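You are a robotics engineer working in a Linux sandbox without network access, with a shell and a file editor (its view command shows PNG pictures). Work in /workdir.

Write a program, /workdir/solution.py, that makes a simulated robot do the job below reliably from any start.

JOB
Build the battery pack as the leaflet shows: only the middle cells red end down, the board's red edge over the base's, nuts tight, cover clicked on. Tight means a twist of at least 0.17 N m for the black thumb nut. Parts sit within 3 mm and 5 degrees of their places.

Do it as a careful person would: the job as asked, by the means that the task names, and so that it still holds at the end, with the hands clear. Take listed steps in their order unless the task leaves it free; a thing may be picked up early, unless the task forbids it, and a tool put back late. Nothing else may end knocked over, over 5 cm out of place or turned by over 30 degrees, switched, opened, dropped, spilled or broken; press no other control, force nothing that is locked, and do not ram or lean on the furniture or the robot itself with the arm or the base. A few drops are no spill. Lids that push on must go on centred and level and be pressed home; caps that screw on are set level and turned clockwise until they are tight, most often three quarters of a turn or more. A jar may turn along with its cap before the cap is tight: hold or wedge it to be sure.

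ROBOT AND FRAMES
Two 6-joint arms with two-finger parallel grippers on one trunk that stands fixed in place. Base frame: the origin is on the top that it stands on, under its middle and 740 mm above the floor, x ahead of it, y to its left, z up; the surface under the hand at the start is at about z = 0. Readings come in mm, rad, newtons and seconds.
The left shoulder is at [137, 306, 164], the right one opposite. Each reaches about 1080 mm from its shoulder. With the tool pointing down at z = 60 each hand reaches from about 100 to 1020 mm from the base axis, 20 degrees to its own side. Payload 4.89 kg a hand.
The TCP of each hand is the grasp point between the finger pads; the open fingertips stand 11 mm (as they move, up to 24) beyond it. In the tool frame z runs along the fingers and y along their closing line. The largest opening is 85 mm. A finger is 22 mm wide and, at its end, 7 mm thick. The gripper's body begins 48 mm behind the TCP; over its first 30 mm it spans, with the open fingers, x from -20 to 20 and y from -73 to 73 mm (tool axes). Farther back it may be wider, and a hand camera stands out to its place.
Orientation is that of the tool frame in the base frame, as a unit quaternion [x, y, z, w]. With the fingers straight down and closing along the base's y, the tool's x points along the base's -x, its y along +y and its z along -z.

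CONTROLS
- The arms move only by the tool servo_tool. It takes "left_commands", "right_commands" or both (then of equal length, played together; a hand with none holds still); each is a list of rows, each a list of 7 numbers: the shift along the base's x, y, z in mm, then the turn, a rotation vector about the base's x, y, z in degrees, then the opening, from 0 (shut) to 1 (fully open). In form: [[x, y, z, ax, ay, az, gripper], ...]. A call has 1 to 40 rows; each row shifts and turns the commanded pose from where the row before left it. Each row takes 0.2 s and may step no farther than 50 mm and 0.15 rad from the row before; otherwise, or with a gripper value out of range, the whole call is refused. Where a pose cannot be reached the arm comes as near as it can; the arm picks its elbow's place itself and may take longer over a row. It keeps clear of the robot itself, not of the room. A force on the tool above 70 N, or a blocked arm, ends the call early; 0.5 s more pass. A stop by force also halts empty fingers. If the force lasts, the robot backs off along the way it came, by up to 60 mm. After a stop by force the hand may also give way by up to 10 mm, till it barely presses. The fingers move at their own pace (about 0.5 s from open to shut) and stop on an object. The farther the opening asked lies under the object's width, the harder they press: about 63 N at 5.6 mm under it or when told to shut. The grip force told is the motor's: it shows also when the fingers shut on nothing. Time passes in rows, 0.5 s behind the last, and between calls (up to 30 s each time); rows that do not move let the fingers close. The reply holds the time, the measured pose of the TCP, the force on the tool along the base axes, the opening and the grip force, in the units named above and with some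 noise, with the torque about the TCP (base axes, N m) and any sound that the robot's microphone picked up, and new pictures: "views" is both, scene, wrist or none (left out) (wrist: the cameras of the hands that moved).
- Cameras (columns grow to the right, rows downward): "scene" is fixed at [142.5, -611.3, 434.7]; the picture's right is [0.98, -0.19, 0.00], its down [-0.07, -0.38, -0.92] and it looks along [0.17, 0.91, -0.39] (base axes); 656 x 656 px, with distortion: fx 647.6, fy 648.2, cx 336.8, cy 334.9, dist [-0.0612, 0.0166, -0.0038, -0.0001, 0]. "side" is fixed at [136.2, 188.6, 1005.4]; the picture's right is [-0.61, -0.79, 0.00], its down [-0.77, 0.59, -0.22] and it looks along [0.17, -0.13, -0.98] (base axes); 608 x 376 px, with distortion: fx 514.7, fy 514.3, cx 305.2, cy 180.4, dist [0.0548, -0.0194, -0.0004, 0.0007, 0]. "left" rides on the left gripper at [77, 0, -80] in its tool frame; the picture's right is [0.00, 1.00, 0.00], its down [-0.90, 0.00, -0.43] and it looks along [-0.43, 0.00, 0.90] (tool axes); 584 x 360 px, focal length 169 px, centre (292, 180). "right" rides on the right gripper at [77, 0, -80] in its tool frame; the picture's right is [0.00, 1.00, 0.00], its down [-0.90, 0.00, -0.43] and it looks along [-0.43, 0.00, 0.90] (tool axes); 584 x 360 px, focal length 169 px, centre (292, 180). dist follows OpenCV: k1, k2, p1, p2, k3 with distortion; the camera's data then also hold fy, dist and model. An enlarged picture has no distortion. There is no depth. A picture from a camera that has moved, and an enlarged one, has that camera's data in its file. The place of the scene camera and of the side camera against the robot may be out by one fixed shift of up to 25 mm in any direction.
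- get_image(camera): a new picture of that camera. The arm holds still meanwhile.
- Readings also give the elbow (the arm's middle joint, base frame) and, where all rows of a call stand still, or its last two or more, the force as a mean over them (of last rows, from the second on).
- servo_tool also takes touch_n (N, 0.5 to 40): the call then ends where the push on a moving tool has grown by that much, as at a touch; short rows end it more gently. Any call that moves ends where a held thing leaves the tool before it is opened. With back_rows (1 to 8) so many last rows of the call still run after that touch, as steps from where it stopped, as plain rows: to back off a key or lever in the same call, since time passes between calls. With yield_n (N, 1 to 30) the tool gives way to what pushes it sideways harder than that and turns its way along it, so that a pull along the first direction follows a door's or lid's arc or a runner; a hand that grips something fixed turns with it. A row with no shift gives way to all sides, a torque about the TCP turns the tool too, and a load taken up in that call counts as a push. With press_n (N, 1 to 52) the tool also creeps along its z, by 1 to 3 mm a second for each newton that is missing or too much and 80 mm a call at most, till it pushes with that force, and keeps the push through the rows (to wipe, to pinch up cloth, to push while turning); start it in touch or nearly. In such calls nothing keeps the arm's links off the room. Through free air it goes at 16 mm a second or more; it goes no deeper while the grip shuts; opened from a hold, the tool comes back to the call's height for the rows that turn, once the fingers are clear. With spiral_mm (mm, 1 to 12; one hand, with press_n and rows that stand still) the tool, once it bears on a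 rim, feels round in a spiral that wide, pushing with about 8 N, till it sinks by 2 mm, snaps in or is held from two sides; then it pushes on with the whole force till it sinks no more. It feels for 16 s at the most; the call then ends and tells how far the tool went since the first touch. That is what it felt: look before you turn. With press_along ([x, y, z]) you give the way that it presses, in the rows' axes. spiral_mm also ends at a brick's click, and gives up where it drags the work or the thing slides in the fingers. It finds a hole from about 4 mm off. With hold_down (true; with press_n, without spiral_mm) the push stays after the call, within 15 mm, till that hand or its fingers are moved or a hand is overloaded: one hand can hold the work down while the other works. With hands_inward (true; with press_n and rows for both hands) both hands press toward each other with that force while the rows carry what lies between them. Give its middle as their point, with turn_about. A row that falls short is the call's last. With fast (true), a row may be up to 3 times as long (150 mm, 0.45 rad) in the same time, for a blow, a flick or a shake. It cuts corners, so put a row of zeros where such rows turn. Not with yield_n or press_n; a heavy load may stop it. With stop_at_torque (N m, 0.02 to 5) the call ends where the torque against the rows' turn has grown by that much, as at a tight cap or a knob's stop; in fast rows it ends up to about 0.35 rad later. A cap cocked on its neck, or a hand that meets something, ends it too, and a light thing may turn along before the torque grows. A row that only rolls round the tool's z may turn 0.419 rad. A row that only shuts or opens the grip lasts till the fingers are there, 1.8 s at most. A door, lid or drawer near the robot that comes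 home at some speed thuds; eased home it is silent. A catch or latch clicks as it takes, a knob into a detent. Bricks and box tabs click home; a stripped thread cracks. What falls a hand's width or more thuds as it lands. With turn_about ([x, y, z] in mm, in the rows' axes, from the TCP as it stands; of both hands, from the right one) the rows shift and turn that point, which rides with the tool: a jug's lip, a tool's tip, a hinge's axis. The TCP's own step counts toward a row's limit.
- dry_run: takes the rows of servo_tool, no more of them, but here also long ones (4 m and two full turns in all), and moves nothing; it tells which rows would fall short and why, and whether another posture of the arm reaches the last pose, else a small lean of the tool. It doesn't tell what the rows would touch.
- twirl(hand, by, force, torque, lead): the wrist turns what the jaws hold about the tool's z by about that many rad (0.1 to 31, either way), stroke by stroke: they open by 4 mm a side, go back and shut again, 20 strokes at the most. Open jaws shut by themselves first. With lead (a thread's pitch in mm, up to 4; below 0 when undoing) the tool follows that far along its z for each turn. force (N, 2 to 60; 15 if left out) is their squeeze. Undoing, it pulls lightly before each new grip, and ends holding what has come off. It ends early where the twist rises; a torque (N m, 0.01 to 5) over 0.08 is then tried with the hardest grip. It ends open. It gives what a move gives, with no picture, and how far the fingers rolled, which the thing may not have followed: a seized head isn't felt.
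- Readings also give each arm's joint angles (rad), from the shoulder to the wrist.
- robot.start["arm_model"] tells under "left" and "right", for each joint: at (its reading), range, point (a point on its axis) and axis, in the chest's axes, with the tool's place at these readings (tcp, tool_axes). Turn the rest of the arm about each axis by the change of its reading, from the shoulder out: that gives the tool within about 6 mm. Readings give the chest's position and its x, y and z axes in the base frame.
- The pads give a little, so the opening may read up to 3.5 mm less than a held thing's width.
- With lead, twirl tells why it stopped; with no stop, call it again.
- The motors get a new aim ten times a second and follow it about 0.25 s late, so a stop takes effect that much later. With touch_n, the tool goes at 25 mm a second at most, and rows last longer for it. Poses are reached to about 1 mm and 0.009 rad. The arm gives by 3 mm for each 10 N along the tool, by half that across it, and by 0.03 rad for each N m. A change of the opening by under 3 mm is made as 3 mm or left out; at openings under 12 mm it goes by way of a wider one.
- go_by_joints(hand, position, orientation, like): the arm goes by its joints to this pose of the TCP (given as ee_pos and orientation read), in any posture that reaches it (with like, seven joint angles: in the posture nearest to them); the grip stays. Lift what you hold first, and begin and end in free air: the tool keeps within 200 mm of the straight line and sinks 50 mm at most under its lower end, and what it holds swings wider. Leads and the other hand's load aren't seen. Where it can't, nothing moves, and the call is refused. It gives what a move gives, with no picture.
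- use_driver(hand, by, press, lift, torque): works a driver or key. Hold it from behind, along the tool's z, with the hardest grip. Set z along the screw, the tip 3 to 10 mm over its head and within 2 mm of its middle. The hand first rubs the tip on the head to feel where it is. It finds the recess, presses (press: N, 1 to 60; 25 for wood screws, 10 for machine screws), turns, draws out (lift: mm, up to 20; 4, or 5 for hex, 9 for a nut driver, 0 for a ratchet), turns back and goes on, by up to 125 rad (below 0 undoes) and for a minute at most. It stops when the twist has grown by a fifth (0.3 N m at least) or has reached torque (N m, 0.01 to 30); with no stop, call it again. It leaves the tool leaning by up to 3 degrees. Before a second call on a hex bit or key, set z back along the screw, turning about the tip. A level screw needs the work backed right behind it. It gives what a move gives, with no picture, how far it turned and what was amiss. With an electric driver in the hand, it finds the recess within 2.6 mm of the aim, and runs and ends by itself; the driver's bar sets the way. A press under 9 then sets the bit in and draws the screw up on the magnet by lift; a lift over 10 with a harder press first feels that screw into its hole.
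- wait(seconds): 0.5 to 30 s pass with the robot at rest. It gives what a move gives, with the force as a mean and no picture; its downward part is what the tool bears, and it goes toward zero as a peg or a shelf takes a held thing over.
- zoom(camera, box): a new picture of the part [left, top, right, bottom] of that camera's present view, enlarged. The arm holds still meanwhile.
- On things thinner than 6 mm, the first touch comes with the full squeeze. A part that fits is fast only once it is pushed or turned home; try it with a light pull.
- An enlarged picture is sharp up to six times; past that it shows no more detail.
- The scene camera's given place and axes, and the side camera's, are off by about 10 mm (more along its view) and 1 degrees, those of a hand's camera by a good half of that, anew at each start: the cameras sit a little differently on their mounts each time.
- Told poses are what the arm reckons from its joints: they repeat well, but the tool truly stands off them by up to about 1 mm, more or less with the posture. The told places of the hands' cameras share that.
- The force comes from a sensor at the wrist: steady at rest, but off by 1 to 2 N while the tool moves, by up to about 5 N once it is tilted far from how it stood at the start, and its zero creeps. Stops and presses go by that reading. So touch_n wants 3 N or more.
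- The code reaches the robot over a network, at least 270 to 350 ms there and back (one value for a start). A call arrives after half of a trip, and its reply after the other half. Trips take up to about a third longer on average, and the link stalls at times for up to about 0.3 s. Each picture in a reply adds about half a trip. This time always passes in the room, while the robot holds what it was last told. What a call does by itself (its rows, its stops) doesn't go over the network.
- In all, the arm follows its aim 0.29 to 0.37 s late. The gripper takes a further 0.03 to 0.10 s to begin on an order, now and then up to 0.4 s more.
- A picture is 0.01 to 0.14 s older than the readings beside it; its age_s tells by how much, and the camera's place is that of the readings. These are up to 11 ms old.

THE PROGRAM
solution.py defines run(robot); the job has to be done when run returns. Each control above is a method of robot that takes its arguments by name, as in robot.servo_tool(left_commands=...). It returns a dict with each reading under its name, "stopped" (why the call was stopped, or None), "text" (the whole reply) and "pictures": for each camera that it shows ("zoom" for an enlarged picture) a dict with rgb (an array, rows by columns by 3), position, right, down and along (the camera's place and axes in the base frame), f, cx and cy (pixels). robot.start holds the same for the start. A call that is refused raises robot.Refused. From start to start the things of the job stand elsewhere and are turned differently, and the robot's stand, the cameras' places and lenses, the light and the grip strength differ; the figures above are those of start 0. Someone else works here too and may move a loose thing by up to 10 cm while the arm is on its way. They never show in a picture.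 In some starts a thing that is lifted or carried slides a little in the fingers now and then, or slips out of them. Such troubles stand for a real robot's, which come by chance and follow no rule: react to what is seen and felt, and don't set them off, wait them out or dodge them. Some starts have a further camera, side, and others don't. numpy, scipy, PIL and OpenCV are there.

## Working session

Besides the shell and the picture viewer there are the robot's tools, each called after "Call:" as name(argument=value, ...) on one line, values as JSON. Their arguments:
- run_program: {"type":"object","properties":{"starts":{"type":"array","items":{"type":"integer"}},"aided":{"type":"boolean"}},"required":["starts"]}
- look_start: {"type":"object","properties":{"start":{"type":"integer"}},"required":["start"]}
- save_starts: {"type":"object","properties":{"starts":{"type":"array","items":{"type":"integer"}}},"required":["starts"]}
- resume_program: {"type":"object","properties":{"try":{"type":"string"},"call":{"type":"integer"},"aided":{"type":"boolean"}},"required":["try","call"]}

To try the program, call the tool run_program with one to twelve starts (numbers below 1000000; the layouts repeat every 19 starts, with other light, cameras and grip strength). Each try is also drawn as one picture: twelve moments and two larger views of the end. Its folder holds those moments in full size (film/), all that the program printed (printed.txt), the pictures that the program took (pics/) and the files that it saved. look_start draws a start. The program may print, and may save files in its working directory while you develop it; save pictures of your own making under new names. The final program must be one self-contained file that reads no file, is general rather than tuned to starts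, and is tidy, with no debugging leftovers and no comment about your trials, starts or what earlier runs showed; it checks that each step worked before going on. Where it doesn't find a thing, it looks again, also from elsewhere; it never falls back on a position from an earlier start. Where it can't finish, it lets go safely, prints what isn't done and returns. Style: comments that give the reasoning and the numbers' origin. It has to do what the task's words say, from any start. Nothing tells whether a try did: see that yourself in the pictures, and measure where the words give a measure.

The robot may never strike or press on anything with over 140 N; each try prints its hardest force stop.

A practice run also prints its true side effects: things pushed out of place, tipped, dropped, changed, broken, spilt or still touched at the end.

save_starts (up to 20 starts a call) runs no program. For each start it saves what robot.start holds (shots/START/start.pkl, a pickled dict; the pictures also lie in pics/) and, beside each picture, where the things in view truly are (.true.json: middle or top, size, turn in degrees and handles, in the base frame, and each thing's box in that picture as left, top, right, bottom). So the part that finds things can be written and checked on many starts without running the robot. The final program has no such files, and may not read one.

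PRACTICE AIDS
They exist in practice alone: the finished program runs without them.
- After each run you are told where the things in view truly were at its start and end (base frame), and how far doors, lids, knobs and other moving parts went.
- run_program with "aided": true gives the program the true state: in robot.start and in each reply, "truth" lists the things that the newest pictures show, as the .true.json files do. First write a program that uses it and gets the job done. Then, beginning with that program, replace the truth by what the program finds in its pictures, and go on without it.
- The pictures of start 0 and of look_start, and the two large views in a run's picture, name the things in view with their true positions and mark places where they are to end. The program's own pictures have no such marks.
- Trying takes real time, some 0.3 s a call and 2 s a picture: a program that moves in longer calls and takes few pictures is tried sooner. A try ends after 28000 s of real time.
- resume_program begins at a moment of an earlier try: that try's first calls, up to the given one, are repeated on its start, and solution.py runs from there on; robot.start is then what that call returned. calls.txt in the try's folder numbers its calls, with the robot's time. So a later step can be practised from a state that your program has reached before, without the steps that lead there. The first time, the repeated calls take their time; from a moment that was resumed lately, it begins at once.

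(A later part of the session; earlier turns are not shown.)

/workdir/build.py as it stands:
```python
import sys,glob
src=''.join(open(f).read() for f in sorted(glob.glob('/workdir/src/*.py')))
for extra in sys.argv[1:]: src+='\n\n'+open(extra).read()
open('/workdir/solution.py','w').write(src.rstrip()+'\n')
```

```bash
cd /workdir && cat src/i_work.py
```

```text
# ---------------------------------------------------------------------------------------
# Moving about, looking and picking up
# ---------------------------------------------------------------------------------------

# Where each hand stops to look over the bench, at a height that clears the leaflets.
SURVEY = {"left": [(450, 460), (450, 330), (450, 190), (320, 210), (320, 380)],
          "right": [(450, 50), (450, -100), (450, -250), (450, -380), (310, -290), (310, -130), (310, 40),
                    (170, 240), (170, 90), (170, -50), (170, -200)]}
SURVEY_HEIGHT, SEARCH_HEIGHT = 270, 220
SURVEY_BOX = [110, 0, 475, 225]      # the part of the picture that the open fingers leave free
HOVER = 55
PICK_MARGINS, RELEASE_MARGINS = (20, 12, 7), (10, 6, 3.5)


class Worker:
    """Works with one arm at a time; the other waits upright over its foot."""

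    def __init__(self, robot):
        self.robot, self.bench = robot, Bench()
        self.arms = [Arm(robot, "right"), Arm(robot, "left")]
        self.arm, self.parked = None, []
        self.held, self.grasp, self.in_hand, self.held_width = None, None, None, 0
        self.picture = None      # the last close look
        self.lost = []           # parts that are no longer where they were seen

    # -- Moving

    def hub(self, arm, yaw=0.0):
        return pointing_down(HUB * [1, arm.sign, 1] + 420 * Z, yaw)

    def glide(self, arm, *corners):
        """Goes straight from corner to corner, where nothing stands; tells whether it could."""
        poses, q = [arm.pose], arm.q
        for corner in corners:
            line = arm.line(poses[-1], q, corner)
            if line is None:
                return False
            poses, q = poses + [T for T, _ in line], line[-1][1]
        if not arm.clear_of_robot(poses[1:]):
            return False
        arm.follow(poses[1:])
        return True

    def park(self, arm):
        up = raised(arm.pose, max(0, 330 - arm.pose[2, 3]))
        upright = swing(arm.pose[:3, 2], -Z) @ arm.pose
        for yaw in (yaw_of(upright) + pi, 0):
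            hub = self.hub(arm, yaw)
            rest = arm.forward(np.r_[np.radians([50, 0, 25, 25, 90]), np.clip(arm.q[5], -2.5, 2.5)])[0]
            if self.glide(arm, up, hub, rest):
                self.parked.append(arm)
                return
        raise Trouble(f"the {arm.side} arm can't make way")

    def use(self, arm):
        for other in self.arms:
            if other is not arm and other not in self.parked:
                self.park(other)
        if arm in self.parked:
            if not self.glide(arm, self.hub(arm)):
                raise Trouble(f"the {arm.side} arm can't get to work")
            self.parked.remove(arm)
        self.arm = arm

    def load(self):
        return None if self.held is None else apply(self.in_hand, self.held.kind.skin[::3])

    def travel(self, goal):
        """Takes the hand to a pose by a free way; tells whether there was one."""
        arm = self.arm
        way = self.bench.route(arm, arm.pose, arm.q, goal, self.load(), [self.held], self.held and arm.width)
        if way is None or not arm.clear_of_robot([T for T, _ in way]):
            return False
        arm.follow([T for T, _ in way])
        self.check_hold()
        return True

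    # -- Looking

    def survey(self):
        """Pictures of the whole bench, from two sides."""
        pictures = []
        for arm in self.arms[::-1]:
            self.use(arm)
            self.glide(arm, raised(arm.pose, max(0, SURVEY_HEIGHT - arm.pose[2, 3])))
            arm.grip(FULL_OPENING)
            stops = SURVEY[arm.side]
            for yaw, some in ((0, stops), (radians(-150) * arm.sign, stops[::-1])):
                for x, y in some:
                    if self.glide(arm, pointing_down([x, y, SURVEY_HEIGHT], yaw)):
                        pictures.append(zoom(arm, SURVEY_BOX))
        return pictures

    def look_round(self, point):
        """Pictures of the bench round a point, from five places."""
        pictures = []
        if self.held is None:
            self.arm.opening = FULL_OPENING
        for offset in ((30, 0), (-40, -90), (100, -90), (100, 90), (-40, 90)):
            x, y = point[:2] + offset
            for yaw in (0, pi / 2, -pi / 2):
                if self.travel(pointing_down([np.clip(x, 170, 470), y, SEARCH_HEIGHT], yaw)):
                    pictures.append(self.unblocked(zoom(self.arm, SURVEY_BOX)))
                    break
        return pictures

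    def unblocked(self, picture):
        """Tells a picture what the held part hides in it."""
        if self.held is not None:
            picture.fingers += self.held.solids
        return picture

    def lose(self, part, why):
        """Notes that a part has to be searched for, and gives the trouble to raise."""
        self.lost.append(part)
        self.bench.parts.remove(part)
        return Trouble(f"the {part.kind.name} {why}")

    def search(self):
        """Finds the lost parts again: round their last places, else on the whole bench."""
        while self.lost:
            part = self.lost[-1]
            found = find(self.look_round(part.middle), part.kind, 1, self.bench.parts, 1.8)
            if not found and self.held is None:
                found = find(self.survey(), part.kind, 1, self.bench.parts)
            if not found:
                raise Trouble(f"the {part.kind.name} is nowhere to be seen")
            note("found", part.kind.name, 0, 0, part.pose, found[0].pose)
            part.pose = found[0].pose
            self.bench.parts.append(self.lost.pop())

    def around(self, part):
        """The solids that may hide some of a part."""
        near = [other for other in self.bench.parts if other is not part and norm(other.middle - part.middle) < 200]
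        return [solid for other in near for solid in other.solids] + hiding(part.kind, part.pose) + ROBOT_BODY

    def sight(self, part):
        """Takes a close look at a part that lies on the bench, and corrects its pose.
        Tells whether it is still about where it was."""
        kind, others = part.kind, self.around(part)
        picture = self.picture = self.unblocked(zoom_on(self.arm, part.skin, 12))
        reach = np.clip(kind.radius / 15, 1.5, 3)
        best = (0, None)
        guesses = [part.pose]
        if kind in (MODULE, FUSE, NUT):      # from afar their pins and hubs hardly show
            guesses += guesses_by_paint([picture], kind, apply(part.pose, kind.blot))
        for guess in guesses:
            T, share = close_fit(picture, kind, kind.rested(guess), [15, 15, 0.7], [0.3, 0.3, 15], reach, others)
            best = max(best, (share + 0.03 * (guess is part.pose), T), key=lambda pair: pair[0])
        share, T = best
        paint = paint_seen(picture, kind.shape, T, others) if share else 0
        note("sight", kind.name, share, paint, part.pose, T, picture, kind)
        if share < 0.5 or paint < 0.25:
            return False
        part.pose = T
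        return True

    def sight_in_hand(self):
        """Finds how the held part sits between the pads, which let it slide only in their plane."""
        part, tool = self.held, self.arm.pose
        part.pose = tool @ self.in_hand
        picture = zoom_on(self.arm, part.skin, 12)
        T, share = close_fit(picture, part.kind, part.pose, [0.8, 0.4, 0.8], [0.3, 1.5, 0.3], 2, axes=tool)
        note("in hand", part.kind.name, share, paint_seen(picture, part.kind.shape, T), part.pose, T, picture, part.kind, tool)
        if share > 0.5:
            self.in_hand, part.pose = inv(tool) @ T, T

    def check_hold(self):
        part = self.held
        if part is not None:
            part.pose = self.arm.pose @ self.in_hand
            if self.arm.width < self.held_width - 4:
                self.held = None
                raise self.lose(part, "has slipped out")

    # -- Picking up

    def reaches(self, arm, stance):
        """The joint angles with which an arm takes a stance, or None."""
        hub = self.hub(arm)
        q = arm.inverse(hub, arm.q_model)
        for T in (raised(stance.above(0), 200), stance.tool):
            line = q is not None and arm.line(hub, q, T)
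            if not line:
                return None
            hub, q = line[-1]
        return q

    def pick_up(self, part, stance):
        """Takes a part that the hand hovers over, and lifts it. Tells whether it did: a close
        look may show that the part lies otherwise than thought, which calls for a new plan."""
        arm, width = self.arm, stance.grasp.width
        height = part.skin[:, 2].max() + 4 - apply(stance.tool, hand_skin(stance.opening, 7))[:, 2].min()
        moves = [-height * Z]
        if stance.aside.any():
            height, moves = 10, [-10 * Z, -stance.aside * [1, 1, 0], -stance.aside[2] * Z]
        # One look from where it hovers, and one just before the fingers go round the part.
        for look in range(2):
            before = part.pose
            if not self.sight(part):
                raise self.lose(part, "is not where it was")
            if apart(before, part.pose)[1] > 0.3:
                return False
            stance.pose = part.pose @ inv(before) @ stance.pose
            if look == 0 or apart(arm.pose, stance.above(height))[0] > 1.5:
                arm.settle(stance.above(height), 0.6)
        if not all(arm.feel(move, 6, 3) for move in moves):
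            raise self.lose(part, "is not free to be taken")
        arm.grip(width - 9)
        arm.send(arm.still(2))
        if not width - 4.5 < arm.width < width + 2:
            arm.grip(stance.opening)
            raise self.lose(part, "is not between the fingers")
        # The pads centre and square the part; the rest is as it was seen.
        planned, seen = inv(stance.grasp.T), inv(arm.pose) @ part.pose
        centred = shift(y=-apply(seen, stance.grasp.T[:3, 3])[1]) @ seen
        self.in_hand = placed(planned, centred[:3, 3])
        self.held, self.grasp, self.held_width = part, stance.grasp, arm.width
        note("gripped", part.kind.name, arm.width, 0, planned, seen)
        arm.follow([shift(*stance.aside + 4 * Z) @ arm.pose], 4)
        arm.follow([stance.above(HOVER)], 15)
        self.check_hold()
        return True

    def let_go(self, opening):
        """Opens the fingers and draws them up."""
        arm = self.arm
        self.held.pose, self.held = arm.pose @ self.in_hand, None
        arm.grip(opening)
        arm.follow([raised(arm.pose, HOVER)], 10)

    def back_off(self):
        """After a trouble: draws the hand up, from under the trunk's plate first back."""
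        arm = self.arm
        for move in (0 * Z, *(45 * sign * unit(arm.pose[:3, 2] * [1, 1, 0]) for sign in (-1, 1))):
            points = apply(shift(*move) @ arm.pose, hand_skin(round(arm.width), 7))
            if min(solid.distance(points + rise * Z).min() for solid in ROBOT_BODY for rise in (20, 60)) > 2:
                arm.feel(move + 3 * Z, 15)
                arm.feel(max(0, min(70, 200 - arm.pose[2, 3])) * Z, 15, 5)
                break
        try:
            self.check_hold()
        except Trouble as trouble:
            print(trouble)
```

```bash
cd /workdir && cat src/f_parts.py src/h_plan.py
```

```text
# ---------------------------------------------------------------------------------------
# The parts. Each one's frame has its origin in the middle of the face that it is seated
# on, z up and x toward the pack's red end.
# ---------------------------------------------------------------------------------------

CELL_PLACES = [(x, y) for x in (-24, 0, 24) for y in (-17.5, 17.5)]
STUDS = (-47, 47)
STUD_TOP = 89


def base_shape():
    shape = Shape(3)
    shape.box((-69, 69), (-38, 38), (0, 6), "black", 1).box((-61.2, 61.2), (-31.2, 31.2), (6, 13), "black", 1)
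    for x in (-24, 0, 24):
        shape.patch((x - 5.1, x + 5.1), (-24.1, 24.1), (13.3, 13.3), Z, None)
    shape.patch((52.8, 58.9), (-27.1, 27.1), (13.3, 13.3), Z, "red")
    shape.patch((62.8, 68.8), (-33.3, 33.3), (6.3, 6.3), Z, "red")
    for x in STUDS:
        shape.cylinder(2.4, (13, STUD_TOP - 3), None, x, rims=())
    return shape


def holder_shape():
    # The holes' rims show at the foot of their chamfers, 1.1 mm under the faces.
    shape = Shape(3).box((-58, 58), (-29, 29), (0, 18), "white", slack=1.3)
    for z, up in ((16.9, 1), (1.1, -1)):
        for x, y in CELL_PLACES:
            shape.disc(9.35, x, y, z, None, up)
        for x in STUDS:
            shape.disc(2.8, x, 0, z, None, up)
    return shape


def cell_shape():
    shape = Shape(2, is_round=True).cylinder(9, (0, 56.5), "teal", rims=(-1,), rounding=0.8)
    shape.cylinder(9, (56.5, 65), "red", rims=(1,), rounding=0.8)
    outward = shape.circle(9, 2)
    shape.add_edges(9 * outward + 56.5 * Z, np.cross(Z, outward), outward, outward)
    return shape.disc(8.5, 0, 0, 65, "red").disc(4.1, 0, 0, 65, None).disc(8.45, 0, 0, 0, None, -1).disc(7.3, 0, 0, 0, None, -1)


def spacer_shape():
    shape = Shape(1.5, is_round=True).cylinder(7.5, (0, 29), "blue")
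    return shape.disc(2.95, 0, 0, 29, None).disc(2.95, 0, 0, 0, None, -1)


def board_shape():
    shape = Shape(2.5).box((-58, 58), (-29, 29), (0, 1.6), "green")
    shape.patch((53, 58), (-27.2, 27.2), (1.7, 1.7), Z, "red")
    for x in STUDS:
        shape.disc(3.3, x, 0, 1.6, None)
    for x, y in itertools.product((-24, 0, 24), (-22, 22)):
        shape.disc(3, x, y, 1.7, None).patch((x + 8, x + 14), (y - 1.6, y + 1.6), (1.7, 1.7), Z, None)
    shape.box((-27, -5), (-11, 11), (1.6, 13), "white").box((5, 27), (-11, 11), (1.6, 13), "black")
    for y in MODULE_PINS:
        shape.disc(1.3, -16, y, 13, None)
    for y in FUSE_BLADES:
        shape.patch((14.15, 17.85), (y - 4, y + 4), (13, 13), Z, None)
    return shape


def nut_shape():
    shape = Shape(1.5, is_round=True).cylinder(6, (0, 7), "black", rims=(-1,)).cylinder(12.5, (7, 16), "black")
    return shape.disc(2.8, 0, 0, 16, None).disc(2.8, 0, 0, 0, None, -1)


MODULE_PINS, FUSE_BLADES, PIN_LENGTH = (6, -1.5, -6), (-4.7, 4.7), 7


def module_shape():
    shape = Shape(1.2).box((-7, 7), (-13, 13), (0, 14), "purple", 0.8)
    for y in MODULE_PINS:
        shape.cylinder(0.75, (-PIN_LENGTH, 0), None, 0, y, rims=())
    return shape


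def fuse_shape():
    shape = Shape(1).box((-2.75, 2.75), (-9.5, 9.5), (0, 13), "yellow", 0.6)
    for y in FUSE_BLADES:
        shape.box((-0.4, 0.4), (y - 2.6, y + 2.6), (-PIN_LENGTH, 0), None)
    return shape


def cover_shape():
    shape = Shape(4).box((-65, 65), (-35, 35), (0, 111), "orange", 3)
    shape.box((-34, 34), (-7, 7), (111, 131), "grey", 3)
    return shape.patch((-42, 42), (-35.1, -35.1), (41, 80), -Y, "grey")


class Kind:
    """A sort of part.

    paints: the colours by which it is first picked out. rests: the turns from upright in
    which it is laid out, and falls: those in which it may lie after a fall. symmetry: how
    many turns about its z look alike, 0 for a round part. props: the heights and tilts
    (degrees) at which it may be borne, and play: how far off these it may be."""

    def __init__(self, name, shape, paints, rests, falls, symmetry, props=((0, 0),), play=(0.7, 0.7)):
        self.name, self.shape, self.paints, self.symmetry = name, shape, paints, symmetry
        self.props, self.play, self.usual = props, play, len(rests)
        self.skin = np.vstack([solid.skin(4) for solid in shape.solids])
        self.middle = (self.skin.min(axis=0) + self.skin.max(axis=0)) / 2
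        self.radius = norm(self.skin - self.middle, axis=1).max()
        painted = shape.spots[np.isin(shape.colours, paints), 0]
        self.blot = (painted.min(axis=0) + painted.max(axis=0)) / 2 * [symmetry > 0, symmetry > 0, 1]
        self.blot_width = np.sqrt(np.ptp(painted[:, :2], axis=0).prod())
        self.rests = []      # poses on the bench, with the blot of paint over the origin
        for rotvec in rests + falls:
            T = turn(rotvec) @ shift(*-self.blot)
            self.rests.append(shift(z=-apply(T, self.skin)[:, 2].min()) @ T)

    def rest_number(self, T):
        """Which of the rests a pose is nearest to: by the part's axis that points up."""
        ups = np.array([rest[2, :3] for rest in self.rests])
        return int(np.argmax(ups @ T[2, :3]) if self.symmetry else np.argmin(abs(ups[:, 2] - T[2, 2])))

    def rested(self, T):
        """The pose with its height and tilt made exactly those of the nearest rest."""
        if self.play[0] > 1:
            return T
        rest, middle = self.rests[self.rest_number(T)], apply(T, self.middle)
        up = rest[2, :3] if self.symmetry or rest[2, 2] ** 2 > 0.5 else unit(T[2, :3] * [1, 1, 0])
        heights = apply(rest, self.middle)[2] + np.array(self.props)[:, 0]
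        middle[2] = heights[np.argmin(abs(heights - middle[2]))]
        return placed(swing(T[:3, :3] @ up, Z) @ T, middle) @ shift(*-self.middle)

    def yaws(self, rest, count):
        """Turns about the vertical, 1/count of a round apart, without those that look alike."""
        repeats = (self.symmetry or count) if abs(rest[2, 2]) > 0.9 else 1
        return np.arange(max(1, count // repeats)) * 2 * pi / count


UPRIGHT, OVER, LYING = 0 * X, pi * X, pi / 2 * Y
BASE = Kind("base", base_shape(), ["red"], [UPRIGHT], [], 1)
HOLDER = Kind("holder", holder_shape(), ["white"], [UPRIGHT], [], 2)
# Cells stand on the bench or 6 mm higher in their rack; the board may lean on its cradle.
CELL = Kind("cell", cell_shape(), ["teal", "red"], [UPRIGHT, OVER], [LYING], 0, [(0, 0), (6, 0)])
SPACER = Kind("spacer", spacer_shape(), ["blue"], [UPRIGHT], [LYING], 0)
BOARD = Kind("board", board_shape(), ["green"], [UPRIGHT], [], 1, [(0, 0), (14, 0), (11, 10), (11, -10)], (6, 8))
NUT = Kind("nut", nut_shape(), ["black"], [UPRIGHT], [OVER], 0)
MODULE = Kind("module", module_shape(), ["purple"], [LYING, -LYING], [OVER], 1)
FUSE = Kind("fuse", fuse_shape(), ["yellow"], [LYING], [], 2)
COVER = Kind("cover", cover_shape(), ["orange"], [UPRIGHT, -pi / 2 * X, pi / 2 * X], [], 1)
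NEEDED = {COVER: 1, BOARD: 1, HOLDER: 2, CELL: 6, BASE: 1, SPACER: 2, MODULE: 1, FUSE: 1, NUT: 2}


class Part:
    """One real part and where it is thought to be."""

    def __init__(self, kind, pose):
        self.kind, self.pose = kind, pose

    @property
    def middle(self):
        return apply(self.pose, self.kind.middle)

    @property
    def skin(self):
        return apply(self.pose, self.kind.skin)

    @property
    def solids(self):
        return [solid.moved(self.pose) for solid in self.kind.shape.solids]

    def distance(self, points):
        return np.min([solid.distance(points) for solid in self.solids], axis=0)

    def overlaps(self, other):
        distance = norm(self.middle - other.middle)
        if distance > self.kind.radius + other.kind.radius:
            return False
        return distance < 12 or min(self.distance(other.skin).min(), other.distance(self.skin).min()) < -3


# ---------------------------------------------------------------------------------------
# Grasps
# ---------------------------------------------------------------------------------------

class Grasp:
    """A way to hold a part.

    tips: the point between the fingertips, in the part's frame. The fingers point along
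    -up, leaning by so many degrees about the line along which they close. A part is seated
    only from a firm grasp; the others serve to stand it up or to get it out of a corner."""

    def __init__(self, tips, closing, width, lean, up, firm, flip):
        along = apply(turn(closing * radians(lean)), -up)
        closing = -closing if flip else closing
        self.T = frame(np.cross(closing, along), closing, along, tips) @ shift(z=-fingertip(width))
        self.width, self.lean, self.firm = width, abs(lean), firm


def grasps(tips, closing, width, leans=(0,), up=Z, firm=True):
    return [Grasp(tips, closing, width, lean, up, firm, flip) for lean in leans for flip in (False, True)]


def corner_grasps(corner, width, leans, firm=True):
    """Grasps for a flat plug that lies on its side. The fingers lean, so that a quarter turn
    brings its pins down. `corner` is the (x, z) of the pads' corner next to the bench."""
    return [grasp for side in (-1, 1) for lean in leans
            for grasp in grasps((side * (corner[0] + 11 * cos(radians(lean))), 0, corner[1] - 11 * sin(radians(lean))),
                                Y, width, [side * lean], firm=firm)]


GRASPS = {
    HOLDER: [grasp for x in (0, -20, 20) for grasp in grasps((x, 0, 4), Y, 58)]
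    + grasps((0, 0, 7), Y, 58, [25], firm=False),
    # Only 15 mm of a cell: the inner finger has to fit between the two rows of cells.
    CELL: [grasp for z, up in ((50, Z), (15, -Z)) for grasp in grasps((0, 0, z), Y, 18, up=up)
           + grasps((0, 0, z - 4 * up[2]), Y, 18, (45, 30, 60), up, firm=False)],
    SPACER: grasps((0, 0, 17), Y, 15) + grasps((1.5, 0, 15), Y, 15, (45, 25), firm=False),
    # The board is thin, so it is held by its two sockets.
    BOARD: grasps((0, 0, 3.8), Y, 22) + grasps((0, 0, 6.5), Y, 22, (-20, 20), firm=False),
    NUT: grasps((0, 0, 8.5), Y, 25) + grasps((-2, 0, 8.5), Y, 25, (20, 35), firm=False),
    MODULE: corner_grasps((-4.5, 11), 26, (45, 35, 55)) + grasps((0, 0, 4), Y, 26)
    + corner_grasps((-4.5, 18), 26, [90], firm=False),
    FUSE: corner_grasps((-2, 9.5), 19, (35, 45, 55)) + corner_grasps((-2, 17), 19, [90], firm=False),
    # A cover that lies on its side is taken by the ends of its handle.
    COVER: grasps((0, 0, 113.5), Y, 14) + grasps((0, 0, 117), Y, 14, (-25, 25), firm=False) + [
        grasp for lean in (45, 60, 75, 90) for side in (-1, 1)
        for grasp in grasps((0, side * (90 - lean) / 15, 117 + lean / 10), X, 68, [side * lean], firm=False)],
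}


def twins(kind):
    """The moves of a part that leave it as it was. Holders and spacers have two like ends."""
    count = kind.symmetry or 12
    spins = [turn(Z * 2 * pi * i / count) for i in range(count)]
    if kind in (HOLDER, SPACER):
        spins += [shift(z=2 * kind.middle[2]) @ turn(Y * pi) @ T for T in spins]
    return spins


@lru_cache(64)
def hand_skin(opening, step):
    """Points on the gripper, closest together on the pads."""
    fingers = finger_solids(opening)
    pads = fingers[0:2] + fingers[5:7]
    return np.vstack([solid.skin(step if solid in pads else 1.5 * step) for solid in fingers]
                     + [solid.skin(3 * step) for solid in HAND_BODY])


# ---------------------------------------------------------------------------------------
# The bench, and ways across it
# ---------------------------------------------------------------------------------------

# The trunk's foot, its plate and its pole, and the two arms' feet.
ROBOT_BODY = [rod(50, (0, 80)), block((-75, 77), (-29, 29), (79, 107)), block((-150, 25), (-25, 25), (105, 700)),
              rod(80, (0, 100), 60, 420), rod(80, (0, 100), 60, -420)]
HUB = np.array([330, 200, 0])      # over the middle of the bench, on an arm's own side
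AMPLE = 15.0                       # more room than this is no better


class Bench:
    """All that is known of what stands on the bench."""

    def __init__(self):
        self.parts, self.columns = [], KDTree([[0, 0, 0]])

    def set_relief(self, points):
        for solid in ROBOT_BODY:
            points = points[solid.distance(points) > 8]
        # What reaches the top of the relief is a leaflet, which leans on to 270 mm.
        points = np.r_[points, points[points[:, 2] > 165] + [20, 0, 45], points[points[:, 2] > 165] + [40, 0, 90]]
        # Only edges are seen, so all that lies under one counts as solid.
        columns = [points[points[:, 2] > z] * [1, 1, 0] + z * Z for z in np.arange(4, 290, 5)]
        self.columns = KDTree(np.unique(np.round(np.vstack([points, *columns]) / 2), axis=0) * 2)

    def distances(self, points, but, reach):
        """For each point, how far it is from anything but the bench top and the given parts."""
        distances = np.minimum(self.columns.query(points, distance_upper_bound=reach)[0], reach)
        solids = [solid for part in self.parts if part not in but for solid in part.solids]
        low, high = points.min(axis=0), points.max(axis=0)
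        for solid in solids + ROBOT_BODY:
            size = abs(solid.T[:3, :3]) @ solid.half + reach
            middle = solid.T[:3, 3]
            if (middle - size < high).all() and (middle + size > low).all():
                near = (abs(points - middle) < size).all(axis=1)
                distances[near] = np.minimum(distances[near], solid.distance(points[near]))
        return distances

    def room(self, points, but=()):
        return self.distances(points, but, AMPLE).min()

    def arm_room(self, arm, q, but=()):
        """The room round the arm's shoulder, forearm and wrist, taken as balls."""
        joints = arm.forward(q)[1]
        centres = np.array([joints[1], (joints[2] + joints[3]) / 2, *joints[3:5]])
        return (np.minimum(self.distances(centres, but, 90), centres[:, 2]) - [75, 50, 62, 62]).min()

    def route(self, arm, start, q, goal, load=None, but=(), opening=None):
        """The lowest free way up, across and down, as poses and joint angles, or None.

        load: points on what the hand holds, in the tool frame. Low ways come first, as
        what slips out of the fingers then doesn't fall far."""
        body = hand_skin(round(opening or arm.opening), 7)
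        body = body if load is None else np.r_[body, load]
        depth = max(T[2, 3] - apply(T, body)[:, 2].min() for T in (start, goal))
        for height, by_hub in itertools.product((0, 105, 150, 200, 290), (False, True)):
            z = max(height + depth, start[2, 3], goal[2, 3])
            corners = [placed(T, [*T[:2, 3], z]) for T in (start, goal)]
            if by_hub:
                corners.insert(1, placed(swing(start[:3, 2], -Z) @ start, HUB * [1, arm.sign, 1] + z * Z))
            way, last, angles = [], start, q
            for corner in [*corners, goal]:
                line = arm.line(last, angles, corner)
                if line is None:
                    break
                way, (last, angles) = way + line, line[-1]
            else:
                if self.passable(arm, [(start, q), *way], body, z, but):
                    return way
        return None

    def passable(self, arm, way, body, z, but):
        """Whether a way has room: ample on its level stretch, less where it starts and ends."""
        for (A, _), (B, q) in zip(way, way[1:]):
            level = min(A[2, 3], B[2, 3]) > z - 1
            if not np.allclose(A, B, atol=0.01):
                poses = np.array([between(A, B, share, roll_between(A, B)) for share in (0.25, 0.5, 0.75, 1)])
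                points = np.vstack([apply(T, body) for T in poses])
                if min(self.room(points, but), points[:, 2].min()) < (10 if level else 2):
                    return False
                if self.arm_room(arm, q, but) < 3:
                    return False
        return True

    def stance(self, part, pose, grasp, margins):
        """How the hand can stand to take or leave a part at a pose, or None.

        margins: by how much the fingers may open, widest first."""
        tool = pose @ grasp.T
        if tool[2, 2] > 0.1 or apply(tool, hand_skin(grasp.width, 7))[:, 2].min() < 0.3:
            return None
        play, opening = 0.5, None
        for margin in margins:
            wide = min(grasp.width + margin, FULL_OPENING)
            room = self.room(apply(tool, hand_skin(wide, 2.5)), [part])
            if min(room, margin / 2) > play:
                play, opening = min(room, margin / 2), wide
            if room > margin / 2 or room < -margin / 2 - 2:
                break
        if opening is None:
            return None
        # The way out leads straight up, or from under the trunk's plate first to the side.
        hand, ahead = apply(tool, hand_skin(opening, 7)), unit(tool[:3, 2] * [1, 1, 0])
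        body = np.r_[hand, apply(pose, part.kind.skin[::3])]
        for rise, aside in ((0, 0 * Z), (6, -45 * ahead), (20, 45 * ahead)):
            shifts = [rise * Z, rise * Z + aside / 2, *(aside + (rise + more) * Z for more in (0, 30, 60))]
            if all(solid.distance(body + move).min() > 2 for solid in ROBOT_BODY for move in shifts):
                if not rise or all(self.room(hand + move) > 1 for move in shifts):
                    return Stance(pose, grasp, opening, play + room / 10, rise * Z + aside)
        return None

    def stances(self, part, pose, grasp, margins):
        return list(filter(None, (self.stance(part, pose @ twin, grasp, margins) for twin in twins(part.kind))))

    def free_spots(self, part, count=4):
        """Places in the middle of the bench with the most room round them."""
        spots = lattice(np.arange(150, 440, 10), np.arange(-260, 340, 10), [6])
        room, best = self.distances(spots, [part], 150), []
        room = np.minimum(room, self.distances(spots + 90 * Z, [part], 150))
        for _ in range(count):
            best.append(spots[room.argmax()] * [1, 1, 0])
            room[norm(spots - best[-1], axis=1) < 70] = -1
        return best


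class Stance:
    """The hand at a part: the part's pose, the grasp, the fingers' opening, the play that
    this leaves, and the shift by which the hand first leaves."""

    def __init__(self, pose, grasp, opening, play, aside):
        self.pose, self.grasp, self.opening, self.play, self.aside = pose, grasp, opening, play, aside

    @property
    def tool(self):
        return self.pose @ self.grasp.T

    def above(self, height):
        return shift(*self.aside + height * Z) @ self.tool
```

```bash
cd /workdir && cat src/e_fit.py src/d_zhand.py
```

```text
# ---------------------------------------------------------------------------------------
# Fitting a shape to the edges in pictures
# ---------------------------------------------------------------------------------------

def in_sight(picture, points, solids):
    """Which points (base frame) lie in the picture and behind none of the solids."""
    pixels = picture.project(points)
    seen = ((pixels > 2) & (pixels < np.array(picture.rgb.shape[1::-1]) - 3)).all(axis=1)
    eye = picture.camera[:3, 3]
    for solid in [*solids, *picture.fingers]:
        if seen.any():
            seen[seen] = ~solid.hides(points[seen], eye)
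    return seen


def sample(image, pixels, border=cv2.BORDER_CONSTANT):
    pixels = np.asarray(pixels, np.float32)
    return cv2.remap(image, pixels[..., 0], pixels[..., 1], cv2.INTER_LINEAR, borderMode=border)


def edges_in_sight(picture, shape, T, others=()):
    """The shape's edge samples that the picture shows: in its own frame, and their directions."""
    eye = picture.camera[:3, 3]
    local, tangents = shape.outline(apply(inv(T), eye))
    points = apply(T, local)
    along = picture.project(apply(T, local + 0.1 * tangents)) - picture.project(points)
    seen = in_sight(picture, points, [*(s.moved(T) for s in shape.solids), *others])
    seen &= norm(along, axis=1) > 0.025 * picture.f / norm(points - eye, axis=1)      # not seen end on
    return local[seen], unit(along[seen])


def edge_support(picture, shape, T, offsets, others=()):
    """How well the picture's edges follow the shape's, for each of many shifts of T."""
    local, along = edges_in_sight(picture, shape, T, others)
    if len(local) < 8:
        return np.zeros(len(offsets))
    few = slice(None, None, ceil(len(local) / 80))
    ux, uy = along[few].T
    found = sample(picture.lines, picture.project(apply(T, local[few]) + offsets[:, None]))
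    return (found * np.c_[uy ** 2 - ux ** 2, -2 * ux * uy]).sum(axis=2).mean(axis=1)


def lattice(*axes):
    return np.array(np.meshgrid(*axes, indexing="ij"), float).reshape(len(axes), -1).T


class EdgeMatch:
    """For each edge sample in sight, the nearest good edge that the picture has there."""

    def __init__(self, picture, shape, T, reach_mm, others=()):
        self.picture = picture
        self.local, along = edges_in_sight(picture, shape, T, others)
        pixels = picture.project(apply(T, self.local))
        self.px_per_mm = picture.f / norm(T[:3, 3] - picture.camera[:3, 3])
        self.across = along[:, ::-1] * [1, -1]
        self.found, self.offsets = np.zeros(len(pixels), bool), np.zeros(len(pixels))
        if len(pixels):
            self.search(pixels, along, max(2.5, reach_mm * self.px_per_mm))
        self.targets = (pixels * self.across).sum(axis=1) + self.offsets

    def search(self, pixels, along, reach):
        steps = np.arange(-ceil(reach) - 2, ceil(reach) + 2.1, 0.5)
        lines = pixels[:, None] + steps[:, None] * self.across[:, None]
        profile = sum(sample(self.picture.smooth, lines + side * along[:, None], cv2.BORDER_REPLICATE)
                      for side in (-1.5, 0, 1.5)) / 3
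        slope = norm(profile[:, 2:] - profile[:, :-2], axis=2)
        before, here, after, steps = slope[:, :-2], slope[:, 1:-1], slope[:, 2:], steps[2:-2]
        peaks = (here >= before) & (here > after) & (here > self.picture.faintest_edge)
        merit = peaks * np.sqrt(here) * np.exp(-(steps / reach) ** 2)
        best = (np.arange(len(pixels)), merit.argmax(axis=1))
        bend = np.minimum(before[best] - 2 * here[best] + after[best], -1e-6)
        self.found = peaks[best]
        self.offsets = np.where(self.found, steps[best[1]] + 0.25 * (before[best] - after[best]) / bend, 0)

    def misses(self, T):
        """Misses in pixels at the pose T, the points, and each miss's gradient by its point."""
        points, camera = apply(T, self.local), self.picture.camera
        miss = (self.picture.project(points) * self.across).sum(axis=1) - self.targets
        seen = apply(inv(camera), points)
        depth = seen[:, 2:]
        gradient = np.c_[self.across, -(self.across * seen[:, :2] / depth).sum(axis=1)] * self.picture.f / depth
        return miss, points, gradient @ camera[:3, :3].T

    def weights(self, miss, reach_mm):
        scale = max(0.5, 0.3 * reach_mm * self.px_per_mm)
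        return self.found / (1 + (miss / scale) ** 2) / scale


def by_twist(points, gradient, origin):
    return np.c_[gradient, np.cross(points - origin, gradient)]


def nudged(T, twist):
    """T shifted and turned about its own origin, along the base's axes."""
    return placed(turn(twist[3:]) @ T, T[:3, 3] + twist[:3])


class Prior:
    """What is known of a pose beforehand: how far it may shift and turn along given axes."""

    def __init__(self, T, shifts, degrees, axes=np.eye(4)):
        self.T = T
        self.matrix = np.kron(np.eye(2), axes[:3, :3].T) / np.r_[shifts, np.radians(degrees)][:, None]

    def miss(self, T):
        return self.matrix @ np.r_[T[:3, 3] - self.T[:3, 3], rotvec_of(T @ inv(self.T))]


def fit(pictures, shape, prior, reaches=(3, 1.5, 0.8, 0.5), others=(), T=None):
    """The pose at which the shape's edges lie on the pictures', and the share that do."""
    T = prior.T if T is None else T
    for reach in reaches:
        matches = [EdgeMatch(picture, shape, T, reach, others) for picture in pictures]
        for _ in range(3):
            rows, misses, hits = [prior.matrix], [prior.miss(T)], []
            for match in matches:
                miss, points, gradient = match.misses(T)
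                weights = match.weights(miss, reach)
                rows.append(by_twist(points, gradient, T[:3, 3]) * weights[:, None])
                misses.append(miss * weights)
                hits.extend(match.found & (abs(miss) < max(0.9, 0.25 * match.px_per_mm)))
            if shape.is_round:      # its spin about its axis can't be seen, and must not drift
                rows.append([[0, 0, 0, *(1e4 * T[:3, 2])]])
                misses.append([0])
            rows = np.vstack(rows)
            T = nudged(T, -np.linalg.solve(rows.T @ rows, rows.T @ np.concatenate(misses)))
    return T, np.sum(hits) / max(len(hits), 12)


def shaken_fit(pictures, shape, prior, reaches, shake, count, others=(), T=None):
    """Where edges run close together a fit can settle on a wrong one, so this one starts
    anew from shaken poses till nearly all edges are met."""
    T, share = fit(pictures, shape, prior, reaches, others, T)
    for twist in np.random.default_rng(0).normal(size=(count, 6)) * shake:
        if share > 0.96:
            break
        other, other_share = fit(pictures, shape, prior, reaches, others, nudged(T, twist))
        if other_share > share:
            T, share = other, other_share
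    return T, share


def close_fit(picture, kind, T, shifts, degrees, reach, others=(), axes=np.eye(4)):
    """Fits one close picture, given how far off the pose may be along some axes.

    One picture tells distance only by size, and a rim seen 0.1 mm too wide puts a cell 2 mm
    too near. So the fitted place is weighed against the known one along the line of sight."""
    spread_of = np.r_[np.minimum(shifts, reach), np.radians(np.minimum(degrees, 2))]
    shake = abs(np.kron(np.eye(2), axes[:3, :3])) @ spread_of
    prior = Prior(T, shifts, degrees, axes)
    fitted, share = shaken_fit([picture], kind.shape, prior, (reach, 0.6 * reach, 0.7, 0.4), shake, 5, others)
    moved = apply(fitted, kind.middle) - apply(T, kind.middle)
    ray = apply(fitted, kind.middle) - picture.camera[:3, 3]
    doubt = np.outer(ray, ray) * (0.15 / kind.blot_width * 2) ** 2 + 0.05 ** 2 * np.eye(3)
    known = axes[:3, :3] @ np.diag(np.square(shifts)) @ axes[:3, :3].T
    return shift(*-doubt @ np.linalg.solve(known + doubt, moved)) @ fitted, share


def paint_seen(picture, shape, T, others=()):
    """How well the spots that are in sight have their colours (0 to 1)."""
    points, normals = apply(T, shape.spots[:, 0]), shape.spots[:, 1] @ T[:3, :3].T
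    seen = (unit(picture.camera[:3, 3] - points) * normals).sum(axis=1) > 0.3
    seen &= in_sight(picture, points + 0.3 * normals, [*(solid.moved(T) for solid in shape.solids), *others])
    scores = [sample(picture.likeness(colour), picture.project(points[seen & (shape.colours == colour)])[None])
              for colour in set(shape.colours[seen])]
    return np.hstack(scores).mean() if scores else 0.0


def zoom_on(arm, points, margin=6):
    """An enlarged picture in which the points (base frame) fill the frame."""
    camera = arm.pose @ arm.told_mount @ arm.camera_error
    local = apply(inv(camera), points)
    pixels = arm.focal * local[:, :2] / np.maximum(local[:, 2:], 1) + PICTURE_SIZE / 2
    low, high = (np.clip(p, 0, PICTURE_SIZE) for p in (pixels.min(axis=0) - margin, pixels.max(axis=0) + margin))
    # Past six times the picture shows no more detail.
    size = np.ceil(PICTURE_SIZE * np.clip(((high - low) / PICTURE_SIZE).max(), 1 / 6, 1))
    corner = np.clip(np.round((low + high - size) / 2), 0, PICTURE_SIZE - size)
    return zoom(arm, [*corner, *(corner + size)])


def zoom(arm, box):
    reply = arm.robot.zoom(camera=arm.side, box=[int(v) for v in box])
    return Picture(arm, reply["pictures"]["zoom"])


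def calibrate(arm):
    """Finds how the camera truly sits on the hand, from where it sees the open pads.

    Its told place is off by some 6 mm and 0.6 degrees along each axis, far more than the
    parts' play. Returns the share of the pads' edges that were met."""
    pads, steps = open_pads(), np.arange(-24, 24.1, 1.5)
    arm.camera_error = np.eye(4)
    wide = zoom(arm, [0, 0, *PICTURE_SIZE])
    wide.fingers = []
    offsets = lattice(steps, steps, steps)
    support = np.concatenate([edge_support(wide, pads, wide.tool, some) for some in np.array_split(offsets, 4)])
    T = shift(*offsets[support.argmax()]) @ wide.tool
    prior = Prior(wide.tool, [6] * 3, [0.6] * 3)
    T, _ = fit([wide], pads, Prior(wide.tool, [6] * 3, [0.05] * 3), (1.5, 1), T=T)
    points = pads.edges[:, 0]
    close = [zoom_on(arm, apply(T, points[s * points[:, 1] > 0])) for s in (-1, 1)]
    for picture in close:
        picture.fingers, picture.told = [], wide.told      # the camera rides with the pads
    T, share = shaken_fit(close, pads, prior, (0.8, 0.5, 0.3, 0.3), [0.6] * 3 + [0.015] * 3, 60, T=T)
    arm.camera_error = inv(wide.told) @ wide.tool @ inv(T) @ wide.told
    return share


# ---------------------------------------------------------------------------------------
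# The gripper, in the tool frame
# ---------------------------------------------------------------------------------------

def fingertip(opening):
    """How far the fingertips stand beyond the TCP. They swing on links of 57 mm, which
    gives the stated 11 mm when open and about 24 mm when nearly shut."""
    return (57.15 ** 2 - (opening / 2 - 5) ** 2) ** 0.5 - 32.5


def link(a, b, half_width, half_thickness):
    """A box between two (y, z) points of the tool frame."""
    a, b = np.r_[0, a], np.r_[0, b]
    along = unit(b - a)
    return Solid(frame(X, np.cross(along, X), along, (a + b) / 2),
                 [half_width, half_thickness, norm(b - a) / 2 + half_thickness])


def finger_solids(opening):
    """The pads, their backing and the links, in the tool frame."""
    tip, inner, solids = fingertip(opening), opening / 2, []
    for s in (-1, 1):
        solids += [block((-11, 11), (s * inner, s * (inner + 7)), (tip - 38, tip)),
                   block((-8, 8), (s * (inner + 7), s * (inner + 13.5)), (tip - 38, tip - 6.5)),
                   link((s * (inner + 8), tip - 45), (s * (inner + 26), tip - 51), 14, 7),
                   link((s * (inner + 26), tip - 51), (s * (56 + opening / 8), tip - 88 - opening / 7), 14, 8),
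                   link((s * (inner + 8), tip - 45), (s * 13, -78), 19, 6.5)]
    return solids


def open_pads():
    """The edges of the fully open pads that the hand's own camera sees, in the tool frame:
    22 mm wide, 37.4 long and 6.7 thick, of which 1.6 are rubber, with corners rounded by 5."""
    shape, facing = Shape(1), unit(X - Z)
    for s in (-1, 1):
        for x, y in ((10.9, 44.07), (10.9, 49.2), (-10.9, 42.5)):
            shape.line((x, s * y, -25.4), (x, s * y, 6), facing)
        shape.line((-6, s * 42.5, 11), (6, s * 42.5, 11), facing)
        shape.line((-10, s * 42.5, -26.4), (10, s * 42.5, -26.4), facing)
        shape.line((10.9, s * 44, -26.4), (10.9, s * 48.5, -26.4), facing)
    return shape


PALM = block((-20, 20), (-40, 40), (-105, -48))
HAND_BODY = [PALM, rod(39, (-200, -98)), block((-57, -28), (-19, 19), (-117, -70)),
             block((66, 103), (-14, 14), (-112, -74)), block((35, 75), (-6, 6), (-124, -92))]
```

```bash
cd /workdir && cat > cfg.json <<'E'
{"keep":1,"until":16,"resume":"/workdir/runs/029_start0/s13.ckpt"}
E
python build.py exp/devrun.py; grep CHECKPOINT runs/029_start0/notes.txt
```

```text
671 CHECKPOINT s13
```

Call:
resume_program(try="029_start0", call=671)

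```text
start 0: the program ran to its end; ended at 2066 s after 567 calls; force stops 0; side effects: none; picture: runs/030_start0/film.png
truly, at the start (base frame, mm): battery pack base middle [252.0, 118.0, 44.0], turned -84.0 degrees; cell holder middle [342.0, 246.0, 9.0], turned -176.0 degrees; cell holder middle [341.0, 380.0, 9.0], turned 83.0 degrees; teal cell middle [178.0, -38.0, 38.0], turned 82.0 degrees; teal cell middle [184.0, 3.0, 38.0], turned 152.0 degrees; teal cell middle [177.0, -157.0, 32.0], turned -12.0 degrees; teal cell middle [266.0, 12.0, 32.0], turned -156.0 degrees; teal cell middle [217.0, -86.0, 38.0], turned 2.0 degrees; teal cell middle [223.0, -45.0, 38.0], turned 72.0 degrees; blue spacer middle [238.0, 287.0, 15.0], turned 85.0 degrees; blue spacer middle [306.0, -117.0, 15.0], turned 15.0 degrees; green contact board middle [452.0, -39.0, 16.0], turned 176.0 degrees; black thumb nut middle [418.0, 160.0, 8.0], turned 79.0 degrees; black thumb nut middle [478.0, 221.0, 8.0], turned -55.0 degrees; yellow blade fuse middle [346.0, -25.0, 3.0], turned -99.0 degrees; purple balance module middle [145.0, 109.0, 7.0], turned 10.0 degrees
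truly, at the end (base frame, mm): battery pack base middle [251.0, 120.0, 44.0], turned -86.0 degrees; cell holder middle [251.0, 119.0, 23.0], turned 94.0 degrees; cell holder middle [251.0, 119.0, 70.0], turned 93.0 degrees; teal cell middle [235.0, 94.0, 46.0], turned -26.0 degrees; teal cell middle [270.0, 96.0, 46.0], turned -172.0 degrees; teal cell middle [234.0, 118.0, 46.0], turned -27.0 degrees; teal cell middle [232.0, 142.0, 46.0], turned 73.0 degrees; blue spacer middle [248.0, 166.0, 46.0], turned 82.0 degrees; blue spacer middle [254.0, 73.0, 46.0], turned 25.0 degrees; green contact board middle [251.0, 119.0, 86.0], turned -86.0 degrees; black thumb nut middle [248.0, 166.0, 89.0], turned -3.0 degrees; black thumb nut middle [254.0, 73.0, 89.0], turned -128.0 degrees; yellow blade fuse middle [346.0, -25.0, 3.0], turned -99.0 degrees; purple balance module middle [253.0, 320.0, 7.0], turned 1.0 degrees; orange pack cover middle [474.0, 338.0, 66.0], turned -93.0 degrees; orange relay middle [268.0, 490.0, 29.0], turned 90.0 degrees
Traceback (most recent call last):
  File "solution.py", line 2055, in run
    b.add(step); save(b, f's{len(b.done):02d}')
    ~~~~~^^^^^^
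  File "solution.py", line 1985, in add
    raise Trouble(f"the {step.kind.name} can't be put in")
<run_path>.Trouble: the module can't be put in

calls 1238 sim 2066 wall 654
```

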